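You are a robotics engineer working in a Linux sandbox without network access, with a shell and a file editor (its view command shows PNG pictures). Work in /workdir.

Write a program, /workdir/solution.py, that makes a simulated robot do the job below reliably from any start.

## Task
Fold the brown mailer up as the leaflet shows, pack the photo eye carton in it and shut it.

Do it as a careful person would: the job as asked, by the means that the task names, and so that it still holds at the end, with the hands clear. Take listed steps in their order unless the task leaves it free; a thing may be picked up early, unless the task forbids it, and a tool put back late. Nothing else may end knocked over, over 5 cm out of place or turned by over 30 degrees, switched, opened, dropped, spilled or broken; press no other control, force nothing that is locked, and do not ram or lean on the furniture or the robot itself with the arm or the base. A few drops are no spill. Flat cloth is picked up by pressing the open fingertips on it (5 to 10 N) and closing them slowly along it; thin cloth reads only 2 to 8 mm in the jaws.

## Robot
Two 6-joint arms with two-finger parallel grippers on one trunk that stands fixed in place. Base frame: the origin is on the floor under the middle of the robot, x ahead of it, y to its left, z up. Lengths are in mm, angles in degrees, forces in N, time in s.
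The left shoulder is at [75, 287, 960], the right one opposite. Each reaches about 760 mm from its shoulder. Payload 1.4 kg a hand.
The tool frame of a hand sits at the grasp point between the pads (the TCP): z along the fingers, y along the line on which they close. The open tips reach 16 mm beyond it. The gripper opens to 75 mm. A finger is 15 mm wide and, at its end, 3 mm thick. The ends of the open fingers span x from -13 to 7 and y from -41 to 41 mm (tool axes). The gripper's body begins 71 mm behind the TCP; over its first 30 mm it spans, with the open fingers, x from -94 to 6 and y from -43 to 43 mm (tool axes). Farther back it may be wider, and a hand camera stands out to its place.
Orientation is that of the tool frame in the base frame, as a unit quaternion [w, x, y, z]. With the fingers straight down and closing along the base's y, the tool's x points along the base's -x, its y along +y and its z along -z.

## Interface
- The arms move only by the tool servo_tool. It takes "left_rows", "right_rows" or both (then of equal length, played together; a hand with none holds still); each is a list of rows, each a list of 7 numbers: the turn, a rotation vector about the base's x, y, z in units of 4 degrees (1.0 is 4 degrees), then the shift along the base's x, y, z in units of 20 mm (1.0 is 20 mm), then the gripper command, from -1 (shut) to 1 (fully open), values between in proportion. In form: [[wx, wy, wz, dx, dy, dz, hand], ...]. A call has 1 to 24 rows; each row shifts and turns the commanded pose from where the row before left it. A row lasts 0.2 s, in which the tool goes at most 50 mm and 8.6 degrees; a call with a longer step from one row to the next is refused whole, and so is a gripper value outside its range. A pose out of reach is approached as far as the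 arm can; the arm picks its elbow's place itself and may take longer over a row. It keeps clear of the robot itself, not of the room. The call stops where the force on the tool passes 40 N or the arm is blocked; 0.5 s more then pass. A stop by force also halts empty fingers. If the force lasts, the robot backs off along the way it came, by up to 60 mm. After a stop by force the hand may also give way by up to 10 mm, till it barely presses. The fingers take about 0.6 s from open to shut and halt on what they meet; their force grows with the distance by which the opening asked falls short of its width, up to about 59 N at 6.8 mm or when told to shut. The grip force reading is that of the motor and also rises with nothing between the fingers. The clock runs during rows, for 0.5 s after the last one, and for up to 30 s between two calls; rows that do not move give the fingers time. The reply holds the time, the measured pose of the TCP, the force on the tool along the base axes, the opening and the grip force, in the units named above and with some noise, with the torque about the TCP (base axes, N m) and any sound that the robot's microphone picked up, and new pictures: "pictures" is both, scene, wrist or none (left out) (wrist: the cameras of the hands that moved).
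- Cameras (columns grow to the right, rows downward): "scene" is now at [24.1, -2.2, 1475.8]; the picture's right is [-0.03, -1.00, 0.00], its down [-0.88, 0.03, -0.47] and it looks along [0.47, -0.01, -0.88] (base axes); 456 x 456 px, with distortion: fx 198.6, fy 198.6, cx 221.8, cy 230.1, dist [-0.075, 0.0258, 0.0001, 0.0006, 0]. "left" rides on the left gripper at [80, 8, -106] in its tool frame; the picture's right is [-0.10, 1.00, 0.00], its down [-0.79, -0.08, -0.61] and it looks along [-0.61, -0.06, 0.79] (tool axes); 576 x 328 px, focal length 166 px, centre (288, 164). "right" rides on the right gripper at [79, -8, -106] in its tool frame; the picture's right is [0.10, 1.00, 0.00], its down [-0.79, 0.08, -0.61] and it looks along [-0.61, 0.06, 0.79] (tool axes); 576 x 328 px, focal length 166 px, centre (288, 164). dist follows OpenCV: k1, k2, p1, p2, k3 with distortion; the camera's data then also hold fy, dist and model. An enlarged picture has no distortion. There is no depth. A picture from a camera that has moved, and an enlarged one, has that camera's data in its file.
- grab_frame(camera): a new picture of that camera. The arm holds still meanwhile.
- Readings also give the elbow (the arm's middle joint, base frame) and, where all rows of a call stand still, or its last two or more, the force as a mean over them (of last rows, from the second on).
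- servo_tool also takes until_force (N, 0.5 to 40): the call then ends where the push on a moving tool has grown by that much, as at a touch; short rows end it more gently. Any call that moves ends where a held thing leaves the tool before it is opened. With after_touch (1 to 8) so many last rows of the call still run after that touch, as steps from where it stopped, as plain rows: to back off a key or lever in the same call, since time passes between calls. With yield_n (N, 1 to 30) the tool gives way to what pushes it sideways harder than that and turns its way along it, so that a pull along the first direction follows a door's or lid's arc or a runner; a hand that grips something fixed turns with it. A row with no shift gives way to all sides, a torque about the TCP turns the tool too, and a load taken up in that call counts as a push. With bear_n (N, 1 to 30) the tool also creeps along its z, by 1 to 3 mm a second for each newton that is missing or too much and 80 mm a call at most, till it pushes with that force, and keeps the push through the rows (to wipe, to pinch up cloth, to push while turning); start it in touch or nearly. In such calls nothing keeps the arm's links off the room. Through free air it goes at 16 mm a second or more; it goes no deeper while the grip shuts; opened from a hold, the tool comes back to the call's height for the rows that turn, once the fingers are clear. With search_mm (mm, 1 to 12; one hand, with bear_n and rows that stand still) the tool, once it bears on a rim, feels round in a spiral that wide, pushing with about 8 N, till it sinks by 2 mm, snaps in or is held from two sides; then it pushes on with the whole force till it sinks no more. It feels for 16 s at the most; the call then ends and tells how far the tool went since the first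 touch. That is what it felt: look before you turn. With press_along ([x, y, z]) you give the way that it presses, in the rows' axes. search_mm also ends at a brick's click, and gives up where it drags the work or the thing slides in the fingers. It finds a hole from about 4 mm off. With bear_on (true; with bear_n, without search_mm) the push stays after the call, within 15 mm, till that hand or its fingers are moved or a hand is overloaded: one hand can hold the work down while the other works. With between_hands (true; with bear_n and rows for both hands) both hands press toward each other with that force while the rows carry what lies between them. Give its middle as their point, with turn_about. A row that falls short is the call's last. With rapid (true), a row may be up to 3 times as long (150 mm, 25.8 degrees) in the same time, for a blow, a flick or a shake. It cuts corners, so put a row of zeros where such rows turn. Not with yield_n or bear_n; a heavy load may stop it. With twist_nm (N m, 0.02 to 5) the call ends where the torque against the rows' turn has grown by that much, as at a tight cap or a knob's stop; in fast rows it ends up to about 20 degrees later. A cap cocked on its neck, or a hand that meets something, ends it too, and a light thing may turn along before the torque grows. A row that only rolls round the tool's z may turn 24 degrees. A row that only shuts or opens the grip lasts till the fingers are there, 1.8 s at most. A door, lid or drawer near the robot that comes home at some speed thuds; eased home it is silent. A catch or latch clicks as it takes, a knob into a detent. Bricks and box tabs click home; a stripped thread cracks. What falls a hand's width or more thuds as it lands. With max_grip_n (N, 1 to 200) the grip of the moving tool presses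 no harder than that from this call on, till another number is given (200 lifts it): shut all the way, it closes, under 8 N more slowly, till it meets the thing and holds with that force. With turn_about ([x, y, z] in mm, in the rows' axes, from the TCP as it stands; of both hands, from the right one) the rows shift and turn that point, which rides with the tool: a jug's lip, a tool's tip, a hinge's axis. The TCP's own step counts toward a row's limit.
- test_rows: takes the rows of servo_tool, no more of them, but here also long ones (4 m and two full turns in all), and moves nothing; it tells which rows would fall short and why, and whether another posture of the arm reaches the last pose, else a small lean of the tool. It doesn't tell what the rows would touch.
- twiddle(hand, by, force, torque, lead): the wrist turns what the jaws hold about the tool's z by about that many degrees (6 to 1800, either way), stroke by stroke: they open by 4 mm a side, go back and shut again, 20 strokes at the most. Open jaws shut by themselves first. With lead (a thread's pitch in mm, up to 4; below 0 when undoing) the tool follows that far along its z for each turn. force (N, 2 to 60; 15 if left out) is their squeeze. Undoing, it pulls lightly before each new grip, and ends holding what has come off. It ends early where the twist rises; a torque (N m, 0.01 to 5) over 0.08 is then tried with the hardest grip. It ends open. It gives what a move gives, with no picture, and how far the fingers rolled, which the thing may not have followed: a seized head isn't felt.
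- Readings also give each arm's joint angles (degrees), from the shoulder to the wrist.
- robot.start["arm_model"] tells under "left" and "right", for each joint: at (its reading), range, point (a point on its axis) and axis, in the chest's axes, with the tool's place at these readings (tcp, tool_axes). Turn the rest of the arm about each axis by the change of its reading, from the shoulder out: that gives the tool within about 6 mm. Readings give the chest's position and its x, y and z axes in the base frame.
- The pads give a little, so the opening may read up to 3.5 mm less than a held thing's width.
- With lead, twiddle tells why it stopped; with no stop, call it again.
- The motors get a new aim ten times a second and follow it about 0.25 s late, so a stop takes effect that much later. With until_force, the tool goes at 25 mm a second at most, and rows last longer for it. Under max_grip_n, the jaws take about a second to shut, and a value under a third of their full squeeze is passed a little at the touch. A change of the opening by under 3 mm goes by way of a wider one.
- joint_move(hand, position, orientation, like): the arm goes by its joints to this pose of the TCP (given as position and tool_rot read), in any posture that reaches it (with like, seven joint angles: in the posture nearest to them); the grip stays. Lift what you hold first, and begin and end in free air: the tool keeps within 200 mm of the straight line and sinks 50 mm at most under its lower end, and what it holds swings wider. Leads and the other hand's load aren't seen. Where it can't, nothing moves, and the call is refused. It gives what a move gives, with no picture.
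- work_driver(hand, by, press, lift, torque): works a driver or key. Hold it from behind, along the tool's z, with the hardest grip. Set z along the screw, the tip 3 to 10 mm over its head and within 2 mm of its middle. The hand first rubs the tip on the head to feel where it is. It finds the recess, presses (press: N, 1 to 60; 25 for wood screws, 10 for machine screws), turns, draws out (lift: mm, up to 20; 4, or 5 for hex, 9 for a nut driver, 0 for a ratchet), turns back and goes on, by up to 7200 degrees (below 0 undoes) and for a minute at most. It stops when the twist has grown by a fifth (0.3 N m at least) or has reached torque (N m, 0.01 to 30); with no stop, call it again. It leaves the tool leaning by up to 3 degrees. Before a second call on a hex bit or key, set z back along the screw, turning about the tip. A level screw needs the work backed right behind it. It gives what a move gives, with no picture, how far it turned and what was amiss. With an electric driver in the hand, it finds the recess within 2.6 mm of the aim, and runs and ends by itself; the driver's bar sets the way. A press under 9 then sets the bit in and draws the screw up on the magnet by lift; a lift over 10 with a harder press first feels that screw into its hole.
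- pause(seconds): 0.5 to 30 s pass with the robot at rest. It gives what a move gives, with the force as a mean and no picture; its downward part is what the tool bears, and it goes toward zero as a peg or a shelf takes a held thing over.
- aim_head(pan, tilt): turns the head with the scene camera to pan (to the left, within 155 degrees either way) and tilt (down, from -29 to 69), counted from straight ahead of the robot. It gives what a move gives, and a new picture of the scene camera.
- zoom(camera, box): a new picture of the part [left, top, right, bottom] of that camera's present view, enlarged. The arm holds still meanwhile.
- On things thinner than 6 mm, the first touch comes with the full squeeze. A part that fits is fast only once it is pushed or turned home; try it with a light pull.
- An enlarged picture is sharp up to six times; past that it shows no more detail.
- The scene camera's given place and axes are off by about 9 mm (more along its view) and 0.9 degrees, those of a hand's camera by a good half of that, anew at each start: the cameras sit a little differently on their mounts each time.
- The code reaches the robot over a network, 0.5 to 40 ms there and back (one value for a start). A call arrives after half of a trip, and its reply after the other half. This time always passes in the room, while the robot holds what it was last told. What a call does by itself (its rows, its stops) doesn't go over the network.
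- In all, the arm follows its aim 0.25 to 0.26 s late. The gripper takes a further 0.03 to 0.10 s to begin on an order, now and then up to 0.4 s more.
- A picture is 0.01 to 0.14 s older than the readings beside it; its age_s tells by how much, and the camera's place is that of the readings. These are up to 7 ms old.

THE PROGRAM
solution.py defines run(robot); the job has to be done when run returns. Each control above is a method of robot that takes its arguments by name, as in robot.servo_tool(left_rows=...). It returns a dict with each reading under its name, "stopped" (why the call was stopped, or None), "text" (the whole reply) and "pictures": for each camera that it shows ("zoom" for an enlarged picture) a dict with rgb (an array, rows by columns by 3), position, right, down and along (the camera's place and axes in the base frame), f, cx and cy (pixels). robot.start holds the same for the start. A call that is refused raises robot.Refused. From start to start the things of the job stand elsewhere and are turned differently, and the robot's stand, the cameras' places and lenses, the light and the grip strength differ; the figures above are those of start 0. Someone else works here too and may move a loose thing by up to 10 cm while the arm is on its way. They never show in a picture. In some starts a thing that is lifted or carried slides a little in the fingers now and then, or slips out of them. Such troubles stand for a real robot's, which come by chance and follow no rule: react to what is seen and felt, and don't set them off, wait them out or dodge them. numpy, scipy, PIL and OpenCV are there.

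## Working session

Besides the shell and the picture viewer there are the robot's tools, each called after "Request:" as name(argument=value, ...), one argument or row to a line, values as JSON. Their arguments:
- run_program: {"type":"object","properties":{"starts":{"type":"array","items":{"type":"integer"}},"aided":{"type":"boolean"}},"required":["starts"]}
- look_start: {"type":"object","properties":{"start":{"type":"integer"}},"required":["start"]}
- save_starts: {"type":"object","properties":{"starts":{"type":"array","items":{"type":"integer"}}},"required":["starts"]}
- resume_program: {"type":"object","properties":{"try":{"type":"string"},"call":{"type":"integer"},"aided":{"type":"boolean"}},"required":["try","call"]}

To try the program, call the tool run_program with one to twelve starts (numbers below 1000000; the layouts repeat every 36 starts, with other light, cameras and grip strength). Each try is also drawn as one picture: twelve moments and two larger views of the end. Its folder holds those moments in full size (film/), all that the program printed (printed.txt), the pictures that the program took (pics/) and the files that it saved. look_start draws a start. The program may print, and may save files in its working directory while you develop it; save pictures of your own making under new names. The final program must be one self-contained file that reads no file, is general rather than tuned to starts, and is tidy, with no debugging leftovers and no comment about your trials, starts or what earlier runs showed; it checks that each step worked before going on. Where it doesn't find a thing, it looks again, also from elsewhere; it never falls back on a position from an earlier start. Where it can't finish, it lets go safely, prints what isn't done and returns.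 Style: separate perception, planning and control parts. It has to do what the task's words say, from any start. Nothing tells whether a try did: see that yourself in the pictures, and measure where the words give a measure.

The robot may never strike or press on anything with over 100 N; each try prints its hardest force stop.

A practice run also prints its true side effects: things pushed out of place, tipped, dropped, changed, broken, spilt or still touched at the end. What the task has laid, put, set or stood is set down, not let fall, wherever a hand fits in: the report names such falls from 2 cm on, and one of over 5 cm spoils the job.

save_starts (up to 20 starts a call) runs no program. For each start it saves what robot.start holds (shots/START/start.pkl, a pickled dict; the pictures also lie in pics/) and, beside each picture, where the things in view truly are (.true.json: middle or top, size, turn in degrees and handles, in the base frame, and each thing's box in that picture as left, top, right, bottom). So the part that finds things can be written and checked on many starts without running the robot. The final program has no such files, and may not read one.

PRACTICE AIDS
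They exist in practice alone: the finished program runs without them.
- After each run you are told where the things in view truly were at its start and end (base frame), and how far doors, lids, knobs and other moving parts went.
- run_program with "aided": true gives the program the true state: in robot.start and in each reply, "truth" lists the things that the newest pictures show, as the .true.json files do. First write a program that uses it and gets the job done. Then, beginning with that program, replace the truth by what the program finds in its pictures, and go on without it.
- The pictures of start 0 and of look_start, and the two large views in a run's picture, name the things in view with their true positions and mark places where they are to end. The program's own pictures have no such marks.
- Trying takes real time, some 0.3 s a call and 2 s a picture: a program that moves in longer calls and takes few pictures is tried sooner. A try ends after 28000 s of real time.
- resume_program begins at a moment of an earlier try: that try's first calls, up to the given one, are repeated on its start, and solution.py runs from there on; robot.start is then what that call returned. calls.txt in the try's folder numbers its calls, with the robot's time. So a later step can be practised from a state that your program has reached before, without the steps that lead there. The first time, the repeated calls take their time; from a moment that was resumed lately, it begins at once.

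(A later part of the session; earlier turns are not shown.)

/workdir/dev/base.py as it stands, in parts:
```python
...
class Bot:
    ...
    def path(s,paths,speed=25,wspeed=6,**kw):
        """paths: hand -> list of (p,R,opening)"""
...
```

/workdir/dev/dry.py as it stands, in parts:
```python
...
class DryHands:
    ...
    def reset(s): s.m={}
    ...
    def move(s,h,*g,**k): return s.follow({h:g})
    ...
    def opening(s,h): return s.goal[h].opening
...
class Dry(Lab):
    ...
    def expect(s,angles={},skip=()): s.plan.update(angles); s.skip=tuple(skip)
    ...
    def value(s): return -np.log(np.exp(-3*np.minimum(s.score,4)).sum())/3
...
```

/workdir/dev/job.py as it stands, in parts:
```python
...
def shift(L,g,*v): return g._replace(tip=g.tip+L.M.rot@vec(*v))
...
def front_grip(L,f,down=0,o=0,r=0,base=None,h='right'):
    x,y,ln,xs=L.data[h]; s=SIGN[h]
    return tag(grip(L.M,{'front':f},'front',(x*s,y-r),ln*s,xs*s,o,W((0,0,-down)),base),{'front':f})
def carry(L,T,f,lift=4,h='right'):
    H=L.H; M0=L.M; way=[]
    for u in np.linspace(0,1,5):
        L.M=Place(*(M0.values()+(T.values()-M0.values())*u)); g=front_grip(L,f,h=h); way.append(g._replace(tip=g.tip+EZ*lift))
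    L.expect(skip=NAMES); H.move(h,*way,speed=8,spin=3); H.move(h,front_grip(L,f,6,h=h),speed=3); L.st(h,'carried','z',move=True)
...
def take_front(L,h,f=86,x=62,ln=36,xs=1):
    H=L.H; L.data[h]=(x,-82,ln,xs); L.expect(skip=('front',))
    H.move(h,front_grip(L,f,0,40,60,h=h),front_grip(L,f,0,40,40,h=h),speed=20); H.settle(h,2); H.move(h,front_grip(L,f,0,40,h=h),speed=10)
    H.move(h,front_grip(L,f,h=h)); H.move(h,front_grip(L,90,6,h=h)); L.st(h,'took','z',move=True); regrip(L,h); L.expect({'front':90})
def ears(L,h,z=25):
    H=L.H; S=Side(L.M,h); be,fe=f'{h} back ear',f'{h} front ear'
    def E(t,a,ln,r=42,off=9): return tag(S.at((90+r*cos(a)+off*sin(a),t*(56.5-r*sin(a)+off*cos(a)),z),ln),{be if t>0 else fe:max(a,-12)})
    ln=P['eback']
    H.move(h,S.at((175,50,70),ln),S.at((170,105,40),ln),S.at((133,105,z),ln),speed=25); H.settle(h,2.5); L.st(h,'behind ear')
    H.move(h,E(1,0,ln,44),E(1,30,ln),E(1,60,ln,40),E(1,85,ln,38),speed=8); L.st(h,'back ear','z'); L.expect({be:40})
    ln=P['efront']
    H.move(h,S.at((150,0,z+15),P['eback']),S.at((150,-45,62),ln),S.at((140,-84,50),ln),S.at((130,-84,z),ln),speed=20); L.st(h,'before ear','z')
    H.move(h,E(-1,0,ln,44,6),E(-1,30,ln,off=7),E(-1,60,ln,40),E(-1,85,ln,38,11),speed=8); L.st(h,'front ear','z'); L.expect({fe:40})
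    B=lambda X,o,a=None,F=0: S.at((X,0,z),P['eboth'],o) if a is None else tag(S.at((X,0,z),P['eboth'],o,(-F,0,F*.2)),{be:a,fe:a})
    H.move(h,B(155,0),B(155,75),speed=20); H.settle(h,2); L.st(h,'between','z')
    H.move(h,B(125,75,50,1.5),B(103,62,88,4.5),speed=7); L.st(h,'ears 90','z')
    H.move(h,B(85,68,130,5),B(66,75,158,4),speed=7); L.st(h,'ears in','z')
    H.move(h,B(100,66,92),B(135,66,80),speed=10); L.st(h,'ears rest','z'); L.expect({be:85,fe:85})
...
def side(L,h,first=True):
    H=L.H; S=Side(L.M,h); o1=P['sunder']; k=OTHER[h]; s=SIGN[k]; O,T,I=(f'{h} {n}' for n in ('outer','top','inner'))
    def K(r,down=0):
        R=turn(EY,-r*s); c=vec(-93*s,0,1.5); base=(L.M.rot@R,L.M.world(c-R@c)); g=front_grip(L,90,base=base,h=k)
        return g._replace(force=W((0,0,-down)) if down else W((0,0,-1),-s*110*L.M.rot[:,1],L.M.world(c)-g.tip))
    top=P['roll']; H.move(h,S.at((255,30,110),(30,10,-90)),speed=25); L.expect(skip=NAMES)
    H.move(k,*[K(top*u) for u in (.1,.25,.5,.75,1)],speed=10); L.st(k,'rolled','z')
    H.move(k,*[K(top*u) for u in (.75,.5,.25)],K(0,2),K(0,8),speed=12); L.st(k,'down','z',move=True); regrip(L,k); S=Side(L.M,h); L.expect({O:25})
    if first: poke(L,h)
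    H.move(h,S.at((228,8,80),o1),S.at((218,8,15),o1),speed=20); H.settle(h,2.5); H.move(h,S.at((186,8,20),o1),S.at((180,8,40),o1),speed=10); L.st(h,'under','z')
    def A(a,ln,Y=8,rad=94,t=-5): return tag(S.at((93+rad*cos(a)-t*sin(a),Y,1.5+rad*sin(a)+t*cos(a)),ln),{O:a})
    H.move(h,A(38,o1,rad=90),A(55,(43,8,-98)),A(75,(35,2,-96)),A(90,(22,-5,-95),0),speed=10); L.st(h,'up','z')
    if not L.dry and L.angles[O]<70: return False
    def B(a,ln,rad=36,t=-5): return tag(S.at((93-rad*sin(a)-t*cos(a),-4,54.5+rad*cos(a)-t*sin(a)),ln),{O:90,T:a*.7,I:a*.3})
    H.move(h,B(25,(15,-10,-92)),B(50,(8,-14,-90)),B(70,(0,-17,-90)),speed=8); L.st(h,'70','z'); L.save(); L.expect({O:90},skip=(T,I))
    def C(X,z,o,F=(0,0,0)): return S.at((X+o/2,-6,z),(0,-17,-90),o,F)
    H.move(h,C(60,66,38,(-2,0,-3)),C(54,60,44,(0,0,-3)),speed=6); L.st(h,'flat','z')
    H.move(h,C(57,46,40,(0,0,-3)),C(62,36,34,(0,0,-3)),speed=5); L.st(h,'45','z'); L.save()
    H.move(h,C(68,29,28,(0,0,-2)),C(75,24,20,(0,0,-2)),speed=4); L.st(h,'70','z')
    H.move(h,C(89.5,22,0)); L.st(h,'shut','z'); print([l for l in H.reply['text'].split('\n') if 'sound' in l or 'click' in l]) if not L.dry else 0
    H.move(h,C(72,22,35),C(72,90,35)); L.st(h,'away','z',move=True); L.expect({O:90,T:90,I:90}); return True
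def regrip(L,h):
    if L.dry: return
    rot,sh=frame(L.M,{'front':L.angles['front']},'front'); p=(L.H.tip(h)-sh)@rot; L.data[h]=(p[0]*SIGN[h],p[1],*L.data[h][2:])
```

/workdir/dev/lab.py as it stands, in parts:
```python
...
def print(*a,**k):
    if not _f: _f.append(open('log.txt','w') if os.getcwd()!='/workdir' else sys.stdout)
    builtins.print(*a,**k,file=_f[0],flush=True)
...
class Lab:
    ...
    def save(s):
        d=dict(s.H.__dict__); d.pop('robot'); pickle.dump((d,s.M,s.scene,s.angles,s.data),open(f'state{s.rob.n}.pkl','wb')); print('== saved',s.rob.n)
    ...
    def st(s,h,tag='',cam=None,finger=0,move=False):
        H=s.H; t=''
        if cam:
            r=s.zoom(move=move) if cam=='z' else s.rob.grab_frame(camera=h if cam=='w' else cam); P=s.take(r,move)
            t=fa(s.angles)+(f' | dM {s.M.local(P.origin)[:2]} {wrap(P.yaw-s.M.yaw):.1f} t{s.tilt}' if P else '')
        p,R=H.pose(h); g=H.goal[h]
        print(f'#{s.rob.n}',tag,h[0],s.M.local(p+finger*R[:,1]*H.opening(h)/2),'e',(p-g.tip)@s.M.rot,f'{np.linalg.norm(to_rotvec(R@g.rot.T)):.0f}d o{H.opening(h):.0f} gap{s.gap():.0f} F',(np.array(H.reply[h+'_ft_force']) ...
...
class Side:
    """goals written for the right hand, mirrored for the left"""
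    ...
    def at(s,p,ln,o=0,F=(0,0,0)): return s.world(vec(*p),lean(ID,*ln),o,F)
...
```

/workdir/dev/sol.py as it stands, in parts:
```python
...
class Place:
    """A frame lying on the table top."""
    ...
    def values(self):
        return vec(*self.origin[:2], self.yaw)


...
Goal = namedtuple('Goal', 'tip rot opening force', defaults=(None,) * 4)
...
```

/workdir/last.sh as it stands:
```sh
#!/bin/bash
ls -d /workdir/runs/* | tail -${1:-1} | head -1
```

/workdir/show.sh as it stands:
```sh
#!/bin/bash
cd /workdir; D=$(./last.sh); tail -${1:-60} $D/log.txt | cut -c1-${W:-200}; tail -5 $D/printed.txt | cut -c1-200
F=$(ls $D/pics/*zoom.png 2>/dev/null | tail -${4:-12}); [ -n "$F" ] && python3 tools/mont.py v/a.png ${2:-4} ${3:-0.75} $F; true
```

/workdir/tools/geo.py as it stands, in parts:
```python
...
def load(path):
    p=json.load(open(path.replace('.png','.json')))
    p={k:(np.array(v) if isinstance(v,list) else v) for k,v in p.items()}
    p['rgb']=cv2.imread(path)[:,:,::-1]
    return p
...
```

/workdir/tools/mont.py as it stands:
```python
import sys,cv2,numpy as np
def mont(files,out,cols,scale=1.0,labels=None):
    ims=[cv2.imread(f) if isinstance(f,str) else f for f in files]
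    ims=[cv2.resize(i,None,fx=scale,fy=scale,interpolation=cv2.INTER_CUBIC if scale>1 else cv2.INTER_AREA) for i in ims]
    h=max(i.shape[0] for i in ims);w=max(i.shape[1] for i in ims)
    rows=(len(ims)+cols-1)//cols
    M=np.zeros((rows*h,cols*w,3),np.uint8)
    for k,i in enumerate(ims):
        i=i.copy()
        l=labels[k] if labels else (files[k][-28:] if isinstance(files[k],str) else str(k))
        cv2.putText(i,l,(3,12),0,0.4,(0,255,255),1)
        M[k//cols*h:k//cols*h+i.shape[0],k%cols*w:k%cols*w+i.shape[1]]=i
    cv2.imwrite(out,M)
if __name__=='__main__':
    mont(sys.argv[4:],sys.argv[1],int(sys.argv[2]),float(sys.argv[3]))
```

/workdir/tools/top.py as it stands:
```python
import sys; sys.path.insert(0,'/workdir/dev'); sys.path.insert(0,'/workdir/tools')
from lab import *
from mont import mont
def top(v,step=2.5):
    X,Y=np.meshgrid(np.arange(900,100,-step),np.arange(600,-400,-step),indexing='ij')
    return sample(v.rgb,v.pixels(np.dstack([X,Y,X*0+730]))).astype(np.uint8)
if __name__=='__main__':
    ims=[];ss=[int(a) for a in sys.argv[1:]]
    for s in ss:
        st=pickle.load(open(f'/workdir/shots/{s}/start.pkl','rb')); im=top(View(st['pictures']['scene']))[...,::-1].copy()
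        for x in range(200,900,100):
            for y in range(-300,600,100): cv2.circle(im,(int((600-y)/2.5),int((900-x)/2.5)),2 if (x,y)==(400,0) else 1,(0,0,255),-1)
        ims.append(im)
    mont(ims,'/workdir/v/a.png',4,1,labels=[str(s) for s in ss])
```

```bash
cd /workdir; rm -f v/a.png; W=170 ./show.sh 34 6 0.55 12
```

```text
#168 took r [ 62.8 -57.2  24. ] e [ 1.6 -0.7 -3. ] 0d o2 gap125 F [-2. -5.  7.] B=84 LF=-15 RF=-15 LB=-12 RB=-12 F=89 | dM [0. 0.] 0.0 t0
#171 carried r [ 63.4 -56.4  24.2] e [ 0.3 -1.2  0.2] 0d o2 gap150 F [-1. -1. 10.] B=83 LF=-15 RF=-15 LB=-12 RB=-12 F=90 | dM [0. 0.] 0.0 t0
== saved 171
#174 behind ear l [-133.1  104.8   23.1] e [-0.1 -0.2 -1.9] 1d o0 gap213 F [ 2.  3. -4.] 
#176 back ear l [-105.3   20.    22.1] e [-3.   0.6 -2.9] 1d o0 gap152 F [-3. -1.  2.] B=84 LF=-15 RF=-15 LB=73 RB=-12 F=90 | dM [0. 0.] 0.0 t0
#178 before ear l [-133.2  -84.1   22.9] e [-3.2 -0.1 -2.1] 1d o0 gap102 F [-2. -0.  2.] B=84 LF=-15 RF=-15 LB=34 RB=-12 F=90 | dM [-0.1  0.3] -0.2 t0
#180 front ear l [-113.4  -28.    21.8] e [-9.1 -8.4 -3.2] 2d o0 gap82 F [-5. -2.  1.] B=84 LF=72 RF=-15 LB=34 RB=-12 F=90 | dM [0.8 1.4] -0.8 t0
#183 between l [-155.7    0.1   23.7] e [-0.7  0.1 -1.3] 0d o75 gap150 F [ 3.  1. -2.] B=84 LF=34 RF=-15 LB=34 RB=-12 F=90 | dM [0.7 1.2] -0.7 t0
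#185 ears 90 l [-97.2   0.2  27.6] e [5.8 0.2 2.6] 1d o62 gap94 F [-6. -2.  2.] B=84 LF=88 RF=-15 LB=88 RB=-12 F=90 | dM [0.8 1.4] -0.8 t0
#187 ears in l [-48.6   3.   35.1] e [17.4  3.  10.1] 4d o75 gap50 F [-4. -2.  2.] B=72 LF=160 RF=-15 LB=152 RB=-12 F=90 | dM [0.8 1.4] -0.8 t0
#189 ears rest l [-134.8   -0.7   23. ] e [ 0.2 -0.7 -2. ] 1d o66 gap129 F [ 2.  3. -3.] B=71 LF=82 RF=-15 LB=77 RB=-12 F=90 | dM [0.7 1.2] -0.7 t0
== saved 189
#192 rolled r [-17.9 -54.8 137.9] e [-3.   1.7 -0.2] 1d o2 gap109 F [ 4. -5.  1.] B=71 LF=86 RF=-15 LB=77 RB=-12 F=89 | dM [-48.3   3.3] 0.0 t51
#194 down r [ 62.7 -56.2  24.3] e [ 3.1 -2.1  0.3] 1d o2 gap289 F [ 1. -2.  7.] B=71 LF=82 RF=-15 LB=77 RB=-12 F=90 | dM [0. 0.] 0.0 t0
#197 poke l [-109.9   56.   111.3] e [-1.9  6.  -0.7] 1d o0 gap155 F [ 1.  6. -2.] Lo=13 B=90 Lw=4 LF=82 RF=-15 LB=76 RB=-12 F=91 lid=4 | dM [-0.4 -0.7] 0.1 t1
#200 poked l [-164.6   85.7  102.8] e [ 0.4  0.7 -2.2] 1d o0 gap218 F [ 1.  4. -1.] Lo=16 B=86 LF=82 RF=-15 LB=76 RB=-12 F=90 lid=4 | dM [-0.7 -0.5] 0.3 t0
#205 under l [-181.2    4.9   39.7] e [-1.2 -3.1 -0.3] 1d o0 gap224 F [-1. -1. -3.] Lo=27 Lt=4 Li=4 B=86 LF=82 RF=-15 LB=76 RB=-12 F=90 lid=4 | dM [-0.7 -0.5] 0.3 t0
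#207 up l [-101.6   -2.5   94.1] e [-3.6 -2.5 -1.4] 1d o0 gap117 F [-5. -2.  0.] Lo=84 Lt=5 Li=4 B=86 LF=89 RF=-15 LB=88 RB=-12 F=90 | dM [-0.8 -0.8] 0.5 t0
#209 70 l [-76.3  -7.9  71.6] e [-15.4  -3.9   0.1] 3d o0 gap45 F [-6. -3.  4.] Lo=90 Lt=42 Li=12 B=80 LF=90 RF=-15 LB=91 RB=-12 F=90 | dM [-0.8 -0.7] 0.5 t0
== saved 209
#211 flat l [-82.2  -7.7  60.2] e [-6.2 -1.7  0.2] 1d o44 gap51 F [-2. -1.  5.] Lo=90 Lt=72 Li=16 B=81 LF=90 RF=-15 LB=95 RB=-12 F=90 | dM [-0.8 -0.7] 0.5 t0
#213 45 l [-78.9  -7.5  36.1] e [ 0.1 -1.5  0.1] 0d o34 gap50 F [0. 0. 6.] Lo=90 Lt=84 Li=46 B=83 LF=90 RF=-15 LB=95 RB=-12 F=90 | dM [-0.8 -0.7] 0.5 t0
== saved 213
#215 70 l [-85.8  -6.5  23.7] e [-0.8 -0.5 -0.3] 0d o21 gap53 F [-1. -1.  5.] Lo=90 Lt=89 Li=72 B=84 LF=90 RF=-15 LB=90 RB=-12 F=90 | dM [-0.7 -0.5] 0.3 t0
#217 shut l [-91.3  -5.2  24.3] e [-1.8  0.8  2.3] 1d o9 gap59 F [4. 1. 2.] Lo=90 Lt=68 Li=112 B=84 LF=90 RF=-15 LB=90 RB=-12 F=90 | dM [-0.1 -0.1] 0.1 t0
[]
#219 away l [-84.2  -2.2  91.3] e [5.1 3.4 1.3] 1d o36 gap64 F [-1.  0. -2.] Lo=51 Lt=46 Li=56 B=84 LF=87 RF=-15 LB=82 RB=-12 F=90 | dM [0. 0.] 0.0 t0
== saved 219
```

```bash
cd /workdir
sed -n '/^class Rob/,/^def W/p' dev/lab.py | cut -c1-200
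cat > solution.py <<'E'
import sys; sys.path.insert(0,'/workdir/dev')
from job import *
def run(robot):
    L=Lab(robot,'075',213); H=L.H; h='left'; S=Side(L.M,h)
    def C(X,z,o,F=(0,0,0),bx=0): return S.at((X+o/2,-6,z),(bx,-17,-90),o,F)
    H.move(h,C(68,29,28,(0,0,-2)),C(75,24,20,(0,0,-2)),speed=4); L.st(h,'70','z')
    for o,z in ((16,21),(12,18),(8,15)):
        H.move(h,C(94.5-o,z,o,(0,0,-3)),Goal(),speed=2); L.st(h,f'o{o} {H.reply["left_grasp_force"]}','z')
    H.move(h,C(86.5,8,8,(0,0,-15)),Goal(),speed=2); L.st(h,f'down {H.reply["left_grasp_force"]}','z')
    H.move(h,C(86.5,8,8,(0,0,-28)),Goal(),speed=2); L.st(h,f'down {H.reply["left_grasp_force"]}','z')
    H.move(h,C(86.5,15,8)); H.move(h,C(80,15,16)); L.st(h,'open','z'); H.move(h,C(66,20,40)); L.st(h,'open','z'); L.save()
E
```

```text
class Rob:
    """counts calls"""
    def __init__(s,robot,n=0): s._r=robot; s.n=n; s.start=robot.start; s.Refused=robot.Refused; s.last=robot.start
    def __getattr__(s,k):
        f=getattr(s._r,k)
        def g(**a):
            r=f(**a); s.n+=1; s.last=r
            if k=='servo_tool':
                e=extra(r)
                with open('kin.txt','a') as fk:
                    for h in HANDS: fk.write(' '.join(map(str,[SIGN[h],*r[h+'_joint angles'],*r[h+'_position'],*r[h+'_tool_rot'],*r['chest position'],*np.ravel(r['chest axes'])]))+'\n')
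                if r['stopped'] or e: print(f'   #{s.n} !',r['stopped'],*[x[:150] for x in e])
            return r
        return g
def W(f=(0,0,0),m=(0,0,0),arm=(0,0,0)):
```

Request:
resume_program(
  try="runs/075_start14",
  call=213,
  aided=true,
)

```text
start 14: the program ran to its end; ended at 311 s after 17 calls; force stops 0; side effects: mailer front is still touched; picture: runs/076_start14/film.png
truly, at the start (base frame, mm): brown mailer middle [382.0, 86.0, 731.0], turned -81.0 degrees; photo eye carton middle [549.0, -175.0, 743.0], turned 117.0 degrees; brown mailer inside top [386.0, 86.0, 733.0], turned -81.0 degrees; brown mailer left front ear middle [283.0, 185.0, 731.0], turned to -0.0 degrees (shut 90.0, open 0.0); brown mailer front wall middle [301.0, 72.0, 731.0], turned to 0.0 degrees (shut 90.0, open 0.0); brown mailer left outer wall middle [363.0, 204.0, 731.0], turned to -0.0 degrees (shut 90.0, open 0.0); brown mailer left wall top middle [358.0, 233.0, 731.0], turned to 0.0 degrees (shut 90.0, open 0.0); brown mailer left inner wall middle [353.0, 262.0, 731.0], turned to 0.0 degrees (shut 90.0, open 0.0); brown mailer left back ear middle [444.0, 212.0, 731.0], turned to 0.0 degrees (shut 90.0, open 0.0); brown mailer back wall middle [465.0, 99.0, 731.0], turned to -0.0 degrees (shut 90.0, open 0.0); brown mailer right front ear middle [321.0, -41.0, 731.0], turned to -0.0 degrees (shut 90.0, open 0.0); brown mailer right outer wall middle [402.0, -33.0, 731.0], turned to -0.0 degrees (shut 90.0, open 0.0); brown mailer left lid wing middle [529.0, 212.0, 731.0], turned to 0.0 degrees (shut 90.0, open 0.0); brown mailer right wall top middle [407.0, -62.0, 731.0], turned to 0.0 degrees (shut 90.0, open 0.0); brown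 mailer right back ear middle [482.0, -14.0, 731.0], turned to 0.0 degrees (shut 90.0, open 0.0); brown mailer lid middle [545.0, 112.0, 731.0], turned to -0.0 degrees (shut 90.0, open 0.0)
truly, at the end (base frame, mm): brown mailer middle [391.0, 4.0, 732.0], turned -66.0 degrees; photo eye carton middle [555.0, -199.0, 743.0], turned 130.0 degrees; brown mailer inside top [394.0, 5.0, 734.0], turned -66.0 degrees; brown mailer left inner wall middle [356.0, 83.0, 761.0], turned to 94.7 degrees (shut 90.0, open 0.0); brown mailer left outer wall middle [353.0, 89.0, 760.0], turned to 89.5 degrees (shut 90.0, open 0.0); brown mailer left wall top middle [355.0, 86.0, 786.0], turned to 84.5 degrees (shut 90.0, open 0.0); brown mailer left front ear middle [326.0, 73.0, 758.0], turned to 89.5 degrees (shut 90.0, open 0.0); brown mailer right front ear middle [379.0, -126.0, 756.0], turned to -14.7 degrees (shut 90.0, open 0.0); brown mailer left back ear middle [386.0, 100.0, 760.0], turned to 89.4 degrees (shut 90.0, open 0.0); brown mailer front wall middle [339.0, -19.0, 758.0], turned to 90.1 degrees (shut 90.0, open 0.0); brown mailer right outer wall middle [439.0, -106.0, 732.0], turned to 0.8 degrees (shut 90.0, open 0.0); brown mailer right wall top middle [451.0, -134.0, 732.0], turned to 0.7 degrees (shut 90.0, open 0.0); brown mailer back wall middle [445.0, 27.0, 759.0], turned to 84.5 degrees (shut 90.0, open 0.0); brown mailer left lid wing middle [413.0, 123.0, 842.0], turned to -0.4 degrees (shut 90.0, open 0.0); brown mailer right inner wall middle [462.0, -161.0, 733.0], turned to 0.8 degrees (shut 90.0, open 0.0); brown mailer right back ear middle [495.0, -76.0, 756.0], turned to -12.2 degrees (shut 90.0, open 0.0)
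truly, parts that move: brown mailer left front ear turns from 90 (shut) to 0 (open) degrees: -0 at the start, -14.8 to 160 on the way, 89.5 at the end; brown mailer front wall turns from 90 (shut) to 0 (open) degrees: 0 at the start, 0 to 91 on the way, 90.1 at the end; brown mailer left outer wall turns from 90 (shut) to 0 (open) degrees: -0 at the start, -0 to 90.5 on the way, 89.5 at the end; brown mailer left wall top turns from 90 (shut) to 0 (open) degrees: 0 at the start, 0 to 91.6 on the way, 84.5 at the end; brown mailer left inner wall turns from 90 (shut) to 0 (open) degrees: 0 at the start, 0 to 102.8 on the way, 94.7 at the end; brown mailer left back ear turns from 90 (shut) to 0 (open) degrees: 0 at the start, -12.3 to 152.2 on the way, 89.4 at the end; brown mailer back wall turns from 90 (shut) to 0 (open) degrees: -0 at the start, -0 to 89.8 on the way, 84.5 at the end; brown mailer right front ear turns from 90 (shut) to 0 (open) degrees: -0 at the start, -14.8 to -0 on the way, -14.7 at the end
```

```bash
cd /workdir; rm -f v/a.png; W=170 ./show.sh 34 4 0.7 8
```

```text
#215 70 l [-86.   -6.7  28. ] e [-1.  -0.7  4. ] 1d o19 gap55 F [ 0. -2.  9.] Lo=90 Lt=92 Li=68 B=85 LF=90 RF=-15 LB=90 RB=-12 F=90 | dM [-0.8 -0.7] 0.5 t0
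#217 o16 15.9 l [-86.3  -6.2  28.2] e [ 0.2 -0.2  7.2] 1d o18 gap57 F [ 1. -1.  9.] Lo=90 Lt=88 Li=73 B=85 LF=90 RF=-15 LB=90 RB=-12 F=90 | dM [-0.7 -0.5] 0.3 t0
#219 o12 26.9 l [-87.2  -6.4  28.1] e [ 1.3 -0.4 10.1] 1d o16 gap59 F [ 0. -1. 11.] Lo=90 Lt=80 Li=85 B=85 LF=90 RF=-15 LB=90 RB=-12 F=90 | dM [-0.7 -0.3] 0.3 t0
#221 o8 7.7 l [-90.8  -6.   26.8] e [-0.3  0.  11.8] 0d o10 gap59 F [-0. -1.  9.] Lo=90 Lt=78 Li=103 B=85 LF=90 RF=-15 LB=90 RB=-12 F=90 | dM [-0.1 -0.1] 0.1 t0
   #222 ! None heard: click, click
#223 down 7.5 l [-92.2  -6.7   3.2] e [-1.7 -0.7 -4.8] 1d o9 gap43 F [ 1.  0. 11.] Lo=90 Lt=85 Li=95 B=85 LF=90 RF=-15 LB=90 RB=-12 F=90 | dM [-0.6 -0.2] 0.3 t0
#225 down 6.9 l [-95.9  -9.4   0.1] e [-5.4 -3.4 -7.9] 1d o9 gap42 F [ 2. -0. 21.] Lo=90 Lt=85 Li=95 B=85 LF=90 RF=-15 LB=90 RB=-12 F=90 | dM [-0.6 -0.2] 0.3 t0
#228 open l [-90.   -6.7  16.5] e [-2.  -0.7  1.5] 0d o16 gap50 F [-1. -0. -4.] Lo=90 Lt=84 Li=95 B=84 LF=90 RF=-15 LB=89 RB=-12 F=90 | dM [-3.2 -0.8] 0.6 t1
#230 open l [-88.   -6.3  19.6] e [-2.  -0.3 -0.4] 0d o40 gap51 F [-4. -1.  0.] Lo=90 Lt=84 Li=95 B=84 LF=90 RF=-15 LB=89 RB=-12 F=90 | dM [-3.3 -1. ] 0.8 t0
== saved 230
```

```bash
cd /workdir
python3 - <<'E'
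s=open('dev/job.py').read()
old=s[s.index("    H.move(h,C(68,29,28"):s.index("def regrip")]
new='''    H.move(h,C(68,30,28,(0,0,-1)),C(76,27,19,(0,0,-.5)),speed=4); H.move(h,C(86,26,8),Goal(),speed=4); L.st(h,'shut','z')
    H.move(h,C(86,10,8,(0,0,-9)),speed=3); ok=L.dry or 'click' in H.reply['text']; L.st(h,'slid')
    H.move(h,C(86,10,8),C(72,14,35)); H.move(h,C(72,90,35)); L.st(h,'away','z',move=True); L.expect({O:90,T:90,I:90}); return ok
def let_go(L,h):
    H=L.H; L.expect(skip=('front',)); H.move(h,front_grip(L,90,h=h),front_grip(L,90,0,24,h=h)); H.move(h,front_grip(L,90,0,24,45,h=h)); g=H.goal[h]; H.move(h,shift(L,g,110*SIGN[h],0,45),speed=25); L.st(h,'let go'); L.expect()
'''
s=s.replace(old,new).replace("B(85,68,130,5),B(66,75,158,4)","B(85,68,130,4),B(66,75,158,2.5)")
open('dev/job.py','w').write(s)
E
cat > /tmp/t.py <<'E'
import sys; sys.path.insert(0,'/workdir/dev')
from dry import *
from job import *
def f(pose,quiet=True,d=153):
  L=Dry(391,4,-66,d,{'back':85,'front':90,'left outer':90,'left top':90,'left inner':90,'left front ear':90,'left back ear':90},quiet=quiet,step=25); L.data['right']=(62,-82,36,1); L.H.move('right',front_grip(L,90)); L.H.move('left',Side(L.M,'left').at((90,-6,90),(0,-17,-90),35)); L.H.reset(); let_go(L,'right'); take_front(L,'left',90,48); carry(L,Place(*pose),90,h='left'); L.M=Place(*pose); L.expect(); ears(L,'right'); side(L,'right',False); return L.value()
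for p in ((395,100,-88),(380,110,-100)): print(p,f(p,False))
E
python3 /tmp/t.py | cut -c1-170 | grep -v "^45\|^flat\|^shut\|^away\|^slid"
```

```text
let go     *rlim9j6
back ear   *rcard-4Rw
before ear rcard8Rw
front ear  rcard9flap rfin5RF
ears in    rcard12flap rfin4Rw
rolled     rlim21j4 llim13j4
down       llim22j4
under      rfin5Ri
up         rfin3Ri
70         *rcard-1flap
(395, 100, -88) -0.6625368291108614
let go     *rlim9j6
back ear   *rcard-4Rw
before ear rcard8Rw
front ear  rcard14flap rfin5RF
ears in    rfin4Rw
rolled     llim21j4
under      rfin5Ri
up         rfin3Ri
70         *rcard-1flap
(380, 110, -100) -0.6359891047662376
```

```bash
cd /workdir; cat > solution.py <<'E'
import sys; sys.path.insert(0,'/workdir/dev')
from job import *
def run(robot):
    L=Lab(robot,'076',230); H=L.H; S=Side(L.M,'left')
    H.move('left',S.at((90,-6,90),(0,-17,-90),35),S.at((110,-30,120),(25,-5,-30),35)); L.st('left','up','z',move=True)
    let_go(L,'right'); take_front(L,'left',90,48); carry(L,Place(390,100,-92),90,h='left'); L.save(); ears(L,'right'); L.save()
    if L.angles['right back ear']>60: side(L,'right',False); L.save()
E
```

```text
(no output)
```

Request:
resume_program(
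  try="runs/076_start14",
  call=230,
  aided=true,
)

```text
start 14: the program ran to its end; ended at 392 s after 61 calls; force stops 0; side effects: mailer front is still touched; picture: runs/077_start14/film.png
truly, at the start (base frame, mm): brown mailer middle [382.0, 86.0, 731.0], turned -81.0 degrees; photo eye carton middle [549.0, -175.0, 743.0], turned 117.0 degrees; brown mailer inside top [386.0, 86.0, 733.0], turned -81.0 degrees; brown mailer left front ear middle [283.0, 185.0, 731.0], turned to -0.0 degrees (shut 90.0, open 0.0); brown mailer front wall middle [301.0, 72.0, 731.0], turned to 0.0 degrees (shut 90.0, open 0.0); brown mailer left outer wall middle [363.0, 204.0, 731.0], turned to -0.0 degrees (shut 90.0, open 0.0); brown mailer left wall top middle [358.0, 233.0, 731.0], turned to 0.0 degrees (shut 90.0, open 0.0); brown mailer left inner wall middle [353.0, 262.0, 731.0], turned to 0.0 degrees (shut 90.0, open 0.0); brown mailer left back ear middle [444.0, 212.0, 731.0], turned to 0.0 degrees (shut 90.0, open 0.0); brown mailer back wall middle [465.0, 99.0, 731.0], turned to -0.0 degrees (shut 90.0, open 0.0); brown mailer right front ear middle [321.0, -41.0, 731.0], turned to -0.0 degrees (shut 90.0, open 0.0); brown mailer right outer wall middle [402.0, -33.0, 731.0], turned to -0.0 degrees (shut 90.0, open 0.0); brown mailer left lid wing middle [529.0, 212.0, 731.0], turned to 0.0 degrees (shut 90.0, open 0.0); brown mailer right wall top middle [407.0, -62.0, 731.0], turned to 0.0 degrees (shut 90.0, open 0.0); brown mailer right back ear middle [482.0, -14.0, 731.0], turned to 0.0 degrees (shut 90.0, open 0.0); brown mailer lid middle [545.0, 112.0, 731.0], turned to -0.0 degrees (shut 90.0, open 0.0)
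truly, at the end (base frame, mm): brown mailer middle [388.0, 110.0, 732.0], turned -91.0 degrees; photo eye carton middle [555.0, -199.0, 743.0], turned 130.0 degrees; brown mailer inside top [392.0, 110.0, 733.0], turned -91.0 degrees; brown mailer right inner wall middle [387.0, 8.0, 793.0], turned to 47.9 degrees (shut 90.0, open 0.0); brown mailer front wall middle [332.0, 111.0, 758.0], turned to 90.5 degrees (shut 90.0, open 0.0); brown mailer left inner wall middle [390.0, 196.0, 759.0], turned to 94.7 degrees (shut 90.0, open 0.0); brown mailer left wall top middle [390.0, 200.0, 785.0], turned to 84.4 degrees (shut 90.0, open 0.0); brown mailer left outer wall middle [390.0, 203.0, 758.0], turned to 89.5 degrees (shut 90.0, open 0.0); brown mailer right wall top middle [386.0, -16.0, 777.0], turned to 51.1 degrees (shut 90.0, open 0.0); brown mailer right lid wing middle [454.0, 8.0, 841.0], turned to -0.7 degrees (shut 90.0, open 0.0); brown mailer right front ear middle [355.0, 19.0, 757.0], turned to 87.1 degrees (shut 90.0, open 0.0); brown mailer right outer wall middle [386.0, 0.0, 753.0], turned to 51.3 degrees (shut 90.0, open 0.0); brown mailer right back ear middle [421.0, 16.0, 759.0], turned to 82.9 degrees (shut 90.0, open 0.0); brown mailer left back ear middle [424.0, 199.0, 759.0], turned to 89.4 degrees (shut 90.0, open 0.0); brown mailer lid middle [455.0, 109.0, 839.0], turned to -1.5 degrees (shut 90.0, open 0.0); brown mailer back wall middle [447.0, 109.0, 758.0], turned to 85.3 degrees (shut 90.0, open 0.0)
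truly, parts that move: brown mailer left front ear turns from 90 (shut) to 0 (open) degrees: -0 at the start, -0 to 90.3 on the way, 89.5 at the end; brown mailer front wall turns from 90 (shut) to 0 (open) degrees: 0 at the start, 0 to 90.5 on the way, 90.5 at the end; brown mailer left outer wall turns from 90 (shut) to 0 (open) degrees: -0 at the start, -0 to 90.5 on the way, 89.5 at the end; brown mailer left wall top turns from 90 (shut) to 0 (open) degrees: 0 at the start, 0 to 91.6 on the way, 84.4 at the end; brown mailer left inner wall turns from 90 (shut) to 0 (open) degrees: 0 at the start, 0 to 102.8 on the way, 94.7 at the end; brown mailer left back ear turns from 90 (shut) to 0 (open) degrees: 0 at the start, 0 to 94.7 on the way, 89.4 at the end; brown mailer back wall turns from 90 (shut) to 0 (open) degrees: -0 at the start, -0 to 85.6 on the way, 85.3 at the end; brown mailer right front ear turns from 90 (shut) to 0 (open) degrees: -0 at the start, -14.7 to 157 on the way, 87.1 at the end
```

```bash
cd /workdir; rm -f v/a.png; W=170 ./show.sh 34 6 0.5 6 | sed 's/Lo=[0-9]* Lt=[0-9]* Li=[0-9]* //; s/LF=[0-9]* //; s/LB=[0-9]* //'
```

```text
#232 up l [-108.2  -25.6  119.1] e [-1.2  1.7 -0.9] 2d o35 gap102 F [ 4.  1. -1.] B=84 RF=-15 RB=-12 F=90 | dM [0. 0.] 0.0 t0
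#235 let go r [173.8 -59.2 112.3] e [ 1.1 -2.7 -2. ] 1d o24 gap184 F [-4. -5.  1.] 
#242 took l [-52.8 -57.8  24.5] e [-3.4 -2.  -2.5] 1d o2 gap163 F [-2. -1.  8.] B=84 RF=-15 RB=-12 F=90 | dM [0. 0.] 0.0 t0
#245 carried l [-51.5 -57.2  24.4] e [-2.  -2.8 -0.2] 1d o2 gap272 F [-2.  0. 11.] B=84 RF=-15 RB=-12 F=90 | dM [0. 0.] 0.0 t0
== saved 245
#249 behind ear r [134.8 104.8  23.5] e [ 1.8 -0.2 -1.5] 1d o0 gap203 F [ 0. -1. -2.] 
#251 back ear r [107.1  19.4  20. ] e [ 4.8  0.  -5. ] 1d o0 gap140 F [ 1.  3. -1.] B=84 RF=-15 RB=70 F=90 | dM [0.4 0.2] -0.3 t0
#253 before ear r [134.2 -86.5  21.4] e [ 4.2 -2.5 -3.6] 1d o0 gap90 F [ 3. -1.  2.] B=84 RF=-15 RB=33 F=90 | dM [0.6 0.2] -0.3 t0
#255 front ear r [110.4 -26.8  21.4] e [ 6.2 -7.2 -3.6] 2d o0 gap68 F [ 4. -5.  1.] B=84 RF=76 RB=33 F=90 | dM [0.2 0.6] 0.0 t0
#260 between r [155.6  -1.1  24.7] e [ 0.6 -1.1 -0.3] 0d o75 gap138 F [-1. -2. -1.] B=84 RF=36 RB=33 F=90 | dM [0.2 0.6] 0.0 t0
#262 ears 90 r [95.6  0.9 29.3] e [-7.4  0.9  4.3] 2d o62 gap81 F [ 4. -3.  1.] B=84 RF=88 RB=91 F=90 | dM [-0.   1.2] 0.3 t0
#264 ears in r [58.6  1.7 29.3] e [-7.4  1.7  4.3] 2d o72 gap44 F [ 6. -5.  1.] B=84 RF=157 RB=154 F=90 | dM [-0.   1.4] 0.3 t0
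#266 ears rest r [137.1  -0.9  20.9] e [ 2.1 -0.9 -4.1] 1d o66 gap118 F [-2.  3. -3.] B=84 RF=80 RB=78 F=90 | dM [-0.   1.2] 0.3 t0
== saved 266
#269 rolled l [ 25.6 -56.4 127.4] e [ 4.2  0.1 -3.2] 2d o2 gap91 F [-3. -3.  1.] B=84 RF=86 RB=78 F=89 | dM [50.3  2.4] 0.1 t50
#271 down l [-52.4 -57.2  24.6] e [-5.4 -1.8  0. ] 2d o2 gap279 F [ 0. -0.  9.] B=84 RF=82 RB=78 F=90 | dM [0. 0.] 0.0 t0
#276 under r [181.    4.7  34.3] e [ 1.  -3.3 -5.7] 1d o0 gap212 F [ 2.  1. -2.] Ro=24 Rt=4 Ri=4 B=84 RF=83 RB=78 F=90 | dM [ 0.1 -0.1] -0.1
#278 up r [100.2  -3.4  91. ] e [ 2.2 -3.4 -4.5] 1d o0 gap107 F [ 1. -1. -3.] Ro=83 Rt=5 Ri=4 B=84 RF=89 RB=88 F=90 | dM [ 0.4 -0.1] -0.1 t0
#280 70 r [70.1 -5.2 71.9] e [ 9.3 -1.2  0.4] 2d o0 gap32 F [ 7. -4.  3.] Ro=90 Rt=48 Ri=12 B=84 RF=90 RB=90 F=90 | dM [ 0.2 -0.1] -0.1 t0
== saved 280
#282 flat r [74.1 -5.4 54.6] e [-1.9  0.6 -5.4] 1d o44 gap34 F [ 4. -3.  2.] Ro=90 Rt=86 Ri=10 B=84 RF=90 RB=90 F=90 | dM [ 0.3 -0.1] -0.2 t
#284 45 r [77.4 -5.3 38.3] e [-1.6  0.7  2.3] 0d o34 gap37 F [-0. -0.  8.] Ro=90 Rt=96 Ri=30 B=85 RF=90 RB=91 F=90 | dM [ 0.5 -0.1] -0.2 t0
== saved 284
   #285 ! stopped in row 4 (right hand): the held thing left the tool; the commanded pose is now the measured one stopped in row 4 (right hand): the held thing left the t
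#287 shut r [85.2 -3.5 31. ] e [-4.8  2.5  5. ] 1d o15 gap47 F [-0.  1.  3.] Ro=90 Rt=79 Ri=87 B=86 RF=90 RB=90 F=90 | dM [0.1 0.3] 0.1 t0
#288 slid r [85.9 -4.1 29.3] e [-4.1  1.9 19.3] 1d o14 gap47 F [ 2. -2. 21.] 
#291 away r [87.3 -3.6 88.8] e [-1.5  1.9 -1.2] 1d o35 gap57 F [-0.  1. -2.] Ro=51 Rt=51 Ri=48 B=86 RF=87 RB=83 F=90 | dM [0. 0.] 0.0 t0
== saved 291
```

```bash
cd /workdir
python3 - <<'E'
s=open('dev/job.py').read()
old=s[s.index("    H.move(h,C(68,30,28"):s.index("def let_go")]
new='''    return latch(L,h)
def latch(L,h):
    H=L.H; S=Side(L.M,h); O,T,I=(f'{h} {n}' for n in ('outer','top','inner'))
    def C(X,z,o,F=0): return S.at((X+o/2,-6,z),(0,-17,-90),o,(0,0,-F))
    H.move(h,C(68,32,28),C(76,30,19),speed=4); clicks=0
    for o,F in ((8,8),(7,12),(6,16)):
        for _ in range(3):
            if H.move(h,C(89.5,29,0),Goal(),speed=4) is not False: break
        L.st(h,'shut','z'); H.move(h,C(89.5-o/2,29,o),Goal()); L.st(h,f'light {0 if L.dry else H.reply[h+"_grasp_force"]}','z')
        H.move(h,C(89.5-o/2,12,o,F),speed=3); ok=L.dry or 'click' in H.reply['text']; L.st(h,'slid','z')
        H.move(h,C(89.5-o/2,20,o))
        if ok: break
        H.move(h,C(82,20,15)); H.move(h,C(82,29,15))
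    H.move(h,C(72,20,35)); H.move(h,C(72,90,35)); L.st(h,'away','z',move=True); L.expect({O:90,T:90,I:90}); return ok
'''
s=s.replace(old,new).replace("H.move(h,C(57,46,40,(0,0,-3)),C(62,36,34,(0,0,-3)),speed=5)","H.move(h,C(57,46,40,(0,0,-3)),C(62,37,34,(0,0,-2)),speed=5)")
open('dev/job.py','w').write(s)
E
cat > solution.py <<'E'
import sys; sys.path.insert(0,'/workdir/dev')
from job import *
def run(robot):
    L=Lab(robot,'077',284); H=L.H
    latch(L,'right'); L.save()
E
```

```text
(no output)
```

Request:
resume_program(
  try="runs/077_start14",
  call=284,
  aided=true,
)

```text
start 14: the program ran to its end; ended at 408 s after 29 calls; force stops 0; side effects: mailer front is still touched; picture: runs/078_start14/film.png
truly, at the start (base frame, mm): brown mailer middle [382.0, 86.0, 731.0], turned -81.0 degrees; photo eye carton middle [549.0, -175.0, 743.0], turned 117.0 degrees; brown mailer inside top [386.0, 86.0, 733.0], turned -81.0 degrees; brown mailer left front ear middle [283.0, 185.0, 731.0], turned to -0.0 degrees (shut 90.0, open 0.0); brown mailer front wall middle [301.0, 72.0, 731.0], turned to 0.0 degrees (shut 90.0, open 0.0); brown mailer left outer wall middle [363.0, 204.0, 731.0], turned to -0.0 degrees (shut 90.0, open 0.0); brown mailer left wall top middle [358.0, 233.0, 731.0], turned to 0.0 degrees (shut 90.0, open 0.0); brown mailer left inner wall middle [353.0, 262.0, 731.0], turned to 0.0 degrees (shut 90.0, open 0.0); brown mailer left back ear middle [444.0, 212.0, 731.0], turned to 0.0 degrees (shut 90.0, open 0.0); brown mailer back wall middle [465.0, 99.0, 731.0], turned to -0.0 degrees (shut 90.0, open 0.0); brown mailer right front ear middle [321.0, -41.0, 731.0], turned to -0.0 degrees (shut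 90.0, open 0.0); brown mailer right outer wall middle [402.0, -33.0, 731.0], turned to -0.0 degrees (shut 90.0, open 0.0); brown mailer left lid wing middle [529.0, 212.0, 731.0], turned to 0.0 degrees (shut 90.0, open 0.0); brown mailer right wall top middle [407.0, -62.0, 731.0], turned to 0.0 degrees (shut 90.0, open 0.0); brown mailer right back ear middle [482.0, -14.0, 731.0], turned to 0.0 degrees (shut 90.0, open 0.0); brown mailer lid middle [545.0, 112.0, 731.0], turned to -0.0 degrees (shut 90.0, open 0.0)
truly, at the end (base frame, mm): brown mailer middle [388.0, 110.0, 732.0], turned -91.0 degrees; photo eye carton middle [555.0, -199.0, 743.0], turned 130.0 degrees; brown mailer inside top [392.0, 110.0, 733.0], turned -91.0 degrees; brown mailer left front ear middle [358.0, 201.0, 756.0], turned to 89.5 degrees (shut 90.0, open 0.0); brown mailer right wall top middle [387.0, 20.0, 785.0], turned to 80.0 degrees (shut 90.0, open 0.0); brown mailer front wall middle [332.0, 111.0, 758.0], turned to 90.5 degrees (shut 90.0, open 0.0); brown mailer left inner wall middle [390.0, 197.0, 759.0], turned to 94.8 degrees (shut 90.0, open 0.0); brown mailer left wall top middle [390.0, 201.0, 785.0], turned to 84.4 degrees (shut 90.0, open 0.0); brown mailer left outer wall middle [390.0, 204.0, 758.0], turned to 89.5 degrees (shut 90.0, open 0.0); brown mailer right inner wall middle [387.0, 24.0, 760.0], turned to 99.1 degrees (shut 90.0, open 0.0); brown mailer right outer wall middle [387.0, 17.0, 758.0], turned to 89.5 degrees (shut 90.0, open 0.0); brown mailer right lid wing middle [454.0, 8.0, 840.0], turned to -0.6 degrees (shut 90.0, open 0.0); brown mailer right front ear middle [356.0, 21.0, 756.0], turned to 89.5 degrees (shut 90.0, open 0.0); brown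 mailer right back ear middle [421.0, 20.0, 759.0], turned to 89.5 degrees (shut 90.0, open 0.0); brown mailer left back ear middle [423.0, 200.0, 759.0], turned to 89.4 degrees (shut 90.0, open 0.0); brown mailer lid middle [455.0, 109.0, 839.0], turned to -1.6 degrees (shut 90.0, open 0.0)
truly, parts that move: brown mailer left front ear turns from 90 (shut) to 0 (open) degrees: -0 at the start, -0 to 89.5 on the way, 89.5 at the end; brown mailer front wall turns from 90 (shut) to 0 (open) degrees: 0 at the start, 0 to 90.5 on the way, 90.5 at the end; brown mailer left outer wall turns from 90 (shut) to 0 (open) degrees: -0 at the start, -0 to 89.5 on the way, 89.5 at the end; brown mailer left wall top turns from 90 (shut) to 0 (open) degrees: 0 at the start, 0 to 84.5 on the way, 84.4 at the end; brown mailer left inner wall turns from 90 (shut) to 0 (open) degrees: 0 at the start, 0 to 94.8 on the way, 94.8 at the end; brown mailer left back ear turns from 90 (shut) to 0 (open) degrees: 0 at the start, 0 to 89.4 on the way, 89.4 at the end; brown mailer back wall turns from 90 (shut) to 0 (open) degrees: -0 at the start, -0 to 85.8 on the way, 85.5 at the end; brown mailer right front ear turns from 90 (shut) to 0 (open) degrees: -0 at the start, -14.7 to 157 on the way, 89.5 at the end
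```

```bash
cd /workdir; rm -f v/a.png; W=170 ./show.sh 34 2 1 2 | sed 's/Lo=[0-9]* Lt=[0-9]* Li=[0-9]* //; s/LF=[0-9]* //; s/LB=[0-9]* //'
```

```text
#287 shut r [85.9 -2.7 33. ] e [-3.6  3.3  4. ] 2d o14 gap48 F [-0.  1.  2.] Ro=90 Rt=80 Ri=86 B=86 RF=90 RB=90 F=90 | dM [-0.1  0.3] 0.1 t0
#289 light 49.2 r [85.9 -2.7 33. ] e [-3.6  3.3  4. ] 2d o14 gap48 F [ 2. -1.  2.] Ro=90 Rt=79 Ri=87 B=86 RF=90 RB=90 F=90 | dM [-0.1  0.3] 
#291 slid r [86.4 -3.7 31.1] e [-3.1  2.3 19.1] 2d o14 gap49 F [ 5. -3. 20.] Ro=90 Rt=78 Ri=88 B=86 RF=90 RB=90 F=90 | dM [-0.1  0.3] 0.3 t0
#296 shut r [88.5 -2.4 32.2] e [-1.   3.6  3.2] 1d o8 gap50 F [ 1. -1.  2.] Ro=90 Rt=69 Ri=111 B=86 RF=90 RB=90 F=90 | dM [-0.1  0.3] 0.3 t0
#298 light 33.8 r [88.4 -2.6 32.2] e [-1.1  3.4  3.2] 1d o8 gap50 F [ 3. -3.  1.] Ro=90 Rt=69 Ri=111 B=86 RF=90 RB=90 F=90 | dM [-0.1  0.3] 
#300 slid r [89.3 -3.7 29.7] e [-0.2  2.3 17.7] 0d o8 gap50 F [ 1. -1. 24.] Ro=90 Rt=69 Ri=111 B=86 RF=90 RB=90 F=90 | dM [-0.1  0.3] 0.3 t0
#305 shut r [89.4 -2.  25.5] e [-0.1  4.  -3.5] 1d o8 gap51 F [-3.  2.  0.] Ro=90 Rt=68 Ri=112 B=86 RF=90 RB=90 F=90 | dM [0.1 0.1] -0.3 t0
#307 light 18.7 r [89.4 -2.1 25.5] e [-0.1  3.9 -3.5] 1d o9 gap51 F [-3.  3. -0.] Ro=90 Rt=68 Ri=112 B=86 RF=90 RB=90 F=90 | dM [0.1 0.1] -0
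   #308 ! None heard: click, click
#309 slid r [90.  -3.7 21.5] e [0.5 2.3 9.5] 1d o9 gap52 F [-0. -1. 24.] Ro=90 Rt=80 Ri=100 B=86 RF=90 RB=90 F=90 | dM [0.1 0.1] -0.3 t0
#313 away r [89.1 -3.7 86.5] e [-0.2  1.9 -3.5] 1d o35 gap58 F [ 1. -0. -2.] Ro=90 Rt=80 Ri=99 B=86 RF=90 RB=90 F=90 lid=-2 | dM [0. 0.] 0.0
== saved 313
```

View /workdir/v/a.png

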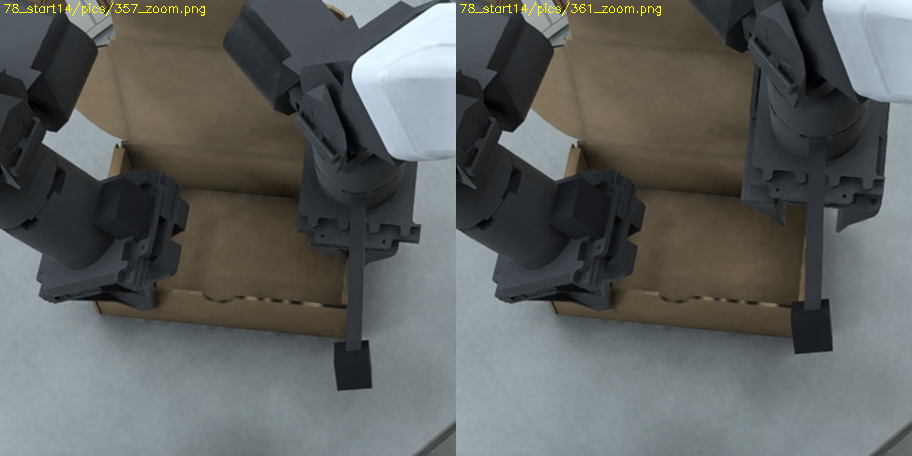

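```bash
cd /workdir
python3 - <<'E'
s=open('dev/job.py').read()
old=s[s.index("    H.move(h,C(68,32,28),C(76,30,19)"):s.index("    H.move(h,C(72,20,35)); H.move(h,C(72,90,35))")]
new='''    H.move(h,C(68,29,28,2),speed=4)
    for o,F in ((8,10),(8,16),(7,18),(9,18)):
        H.move(h,C(75,19,20,3),speed=4); L.st(h,'deep','z')
        for _ in range(3):
            if H.move(h,C(89.5-o/2,26,o,-1),Goal(),speed=2) is not False: break
        L.st(h,f'light {0 if L.dry else H.reply[h+"_grasp_force"]}','z'); ok=L.dry
        if H.opening(h)<11.5: H.move(h,C(89.5-o/2,12,o,F),speed=3); ok=L.dry or 'click' in H.reply['text']; L.st(h,'slid','z')
        H.move(h,C(89.5-o/2,22,o))
        if ok: break
        H.move(h,C(75,26,20))
'''
s=s.replace(old,new); open('dev/job.py','w').write(s)
E
python3 - <<'E'
import json,glob,numpy as np
for k in range(18):
    T={}
    for f in glob.glob(f'/workdir/shots/{k}/pics/*scene*.true.json'):
        for t in json.load(open(f))['things']: T[t['name']]=t
    if k==0: print({n:{a:b for a,b in t.items() if a in('size',)} for n,t in T.items() if 'mailer ' not in n})
    o=f'{k:2d}'
    for n,t in T.items():
        if 'mailer ' in n: continue
        p=t.get('middle') or t.get('top'); o+=f" | {n[:6]} n{(p[0]+p[1])/2**.5:.0f} s{(p[0]-p[1])/2**.5:.0f} y{t.get('turn',t.get('yaw',0)):.0f}"+(f" r{np.hypot(p[0]-60,p[1]+300):.0f}" if 'photo' in n else '')
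    print(o)
E
```

```text
{'brown mailer': {'size': [186.0, 113.0, 3.0]}, 'photo eye carton': {'size': [95.0, 48.0, 26.0]}}Traceback (most recent call last):
  File "<stdin>", line 10, in <module>
TypeError: 'NoneType' object is not subscriptable
```

```bash
cd /workdir; python3 - <<'E'
import json,glob,numpy as np
for k in range(18):
    T={}
    for f in glob.glob(f'/workdir/shots/{k}/pics/*scene*.true.json'):
        for t in json.load(open(f))['things']: T[t['name']]=t
    if k==0: print(T['photo eye carton'])
    o=f'{k:2d}'
    for n in ('brown mailer','photo eye carton'):
        t=T[n]; p=[v for v in t.values() if isinstance(v,list)][0]; y=[v for a,v in t.items() if 'turn' in a][0]
        o+=f" | n{(p[0]+p[1])/2**.5:.0f} s{(p[0]-p[1])/2**.5:.0f} y{y:.0f}"+(f" r{np.hypot(p[0]-60,p[1]+300):.0f} rel{(y-np.degrees(np.arctan2(p[1]+300,p[0]-60))+90)%180-90:.0f}" if 'photo' in n else '')
    print(o)
E
python3 tools/top.py 0 3 6 9 12 15 >/dev/null
```

```text
{'name': 'photo eye carton', 'centre': [558.0, -109.0, 743.0], 'size': [95.0, 48.0, 26.0], 'yaw': 79.0, 'tilt': 0, 'foot_top_z': [730.0, 756.0], 'box': [231, 193, 254, 208]}Traceback (most recent call last):
  File "<stdin>", line 9, in <module>
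IndexError: list index out of range
```

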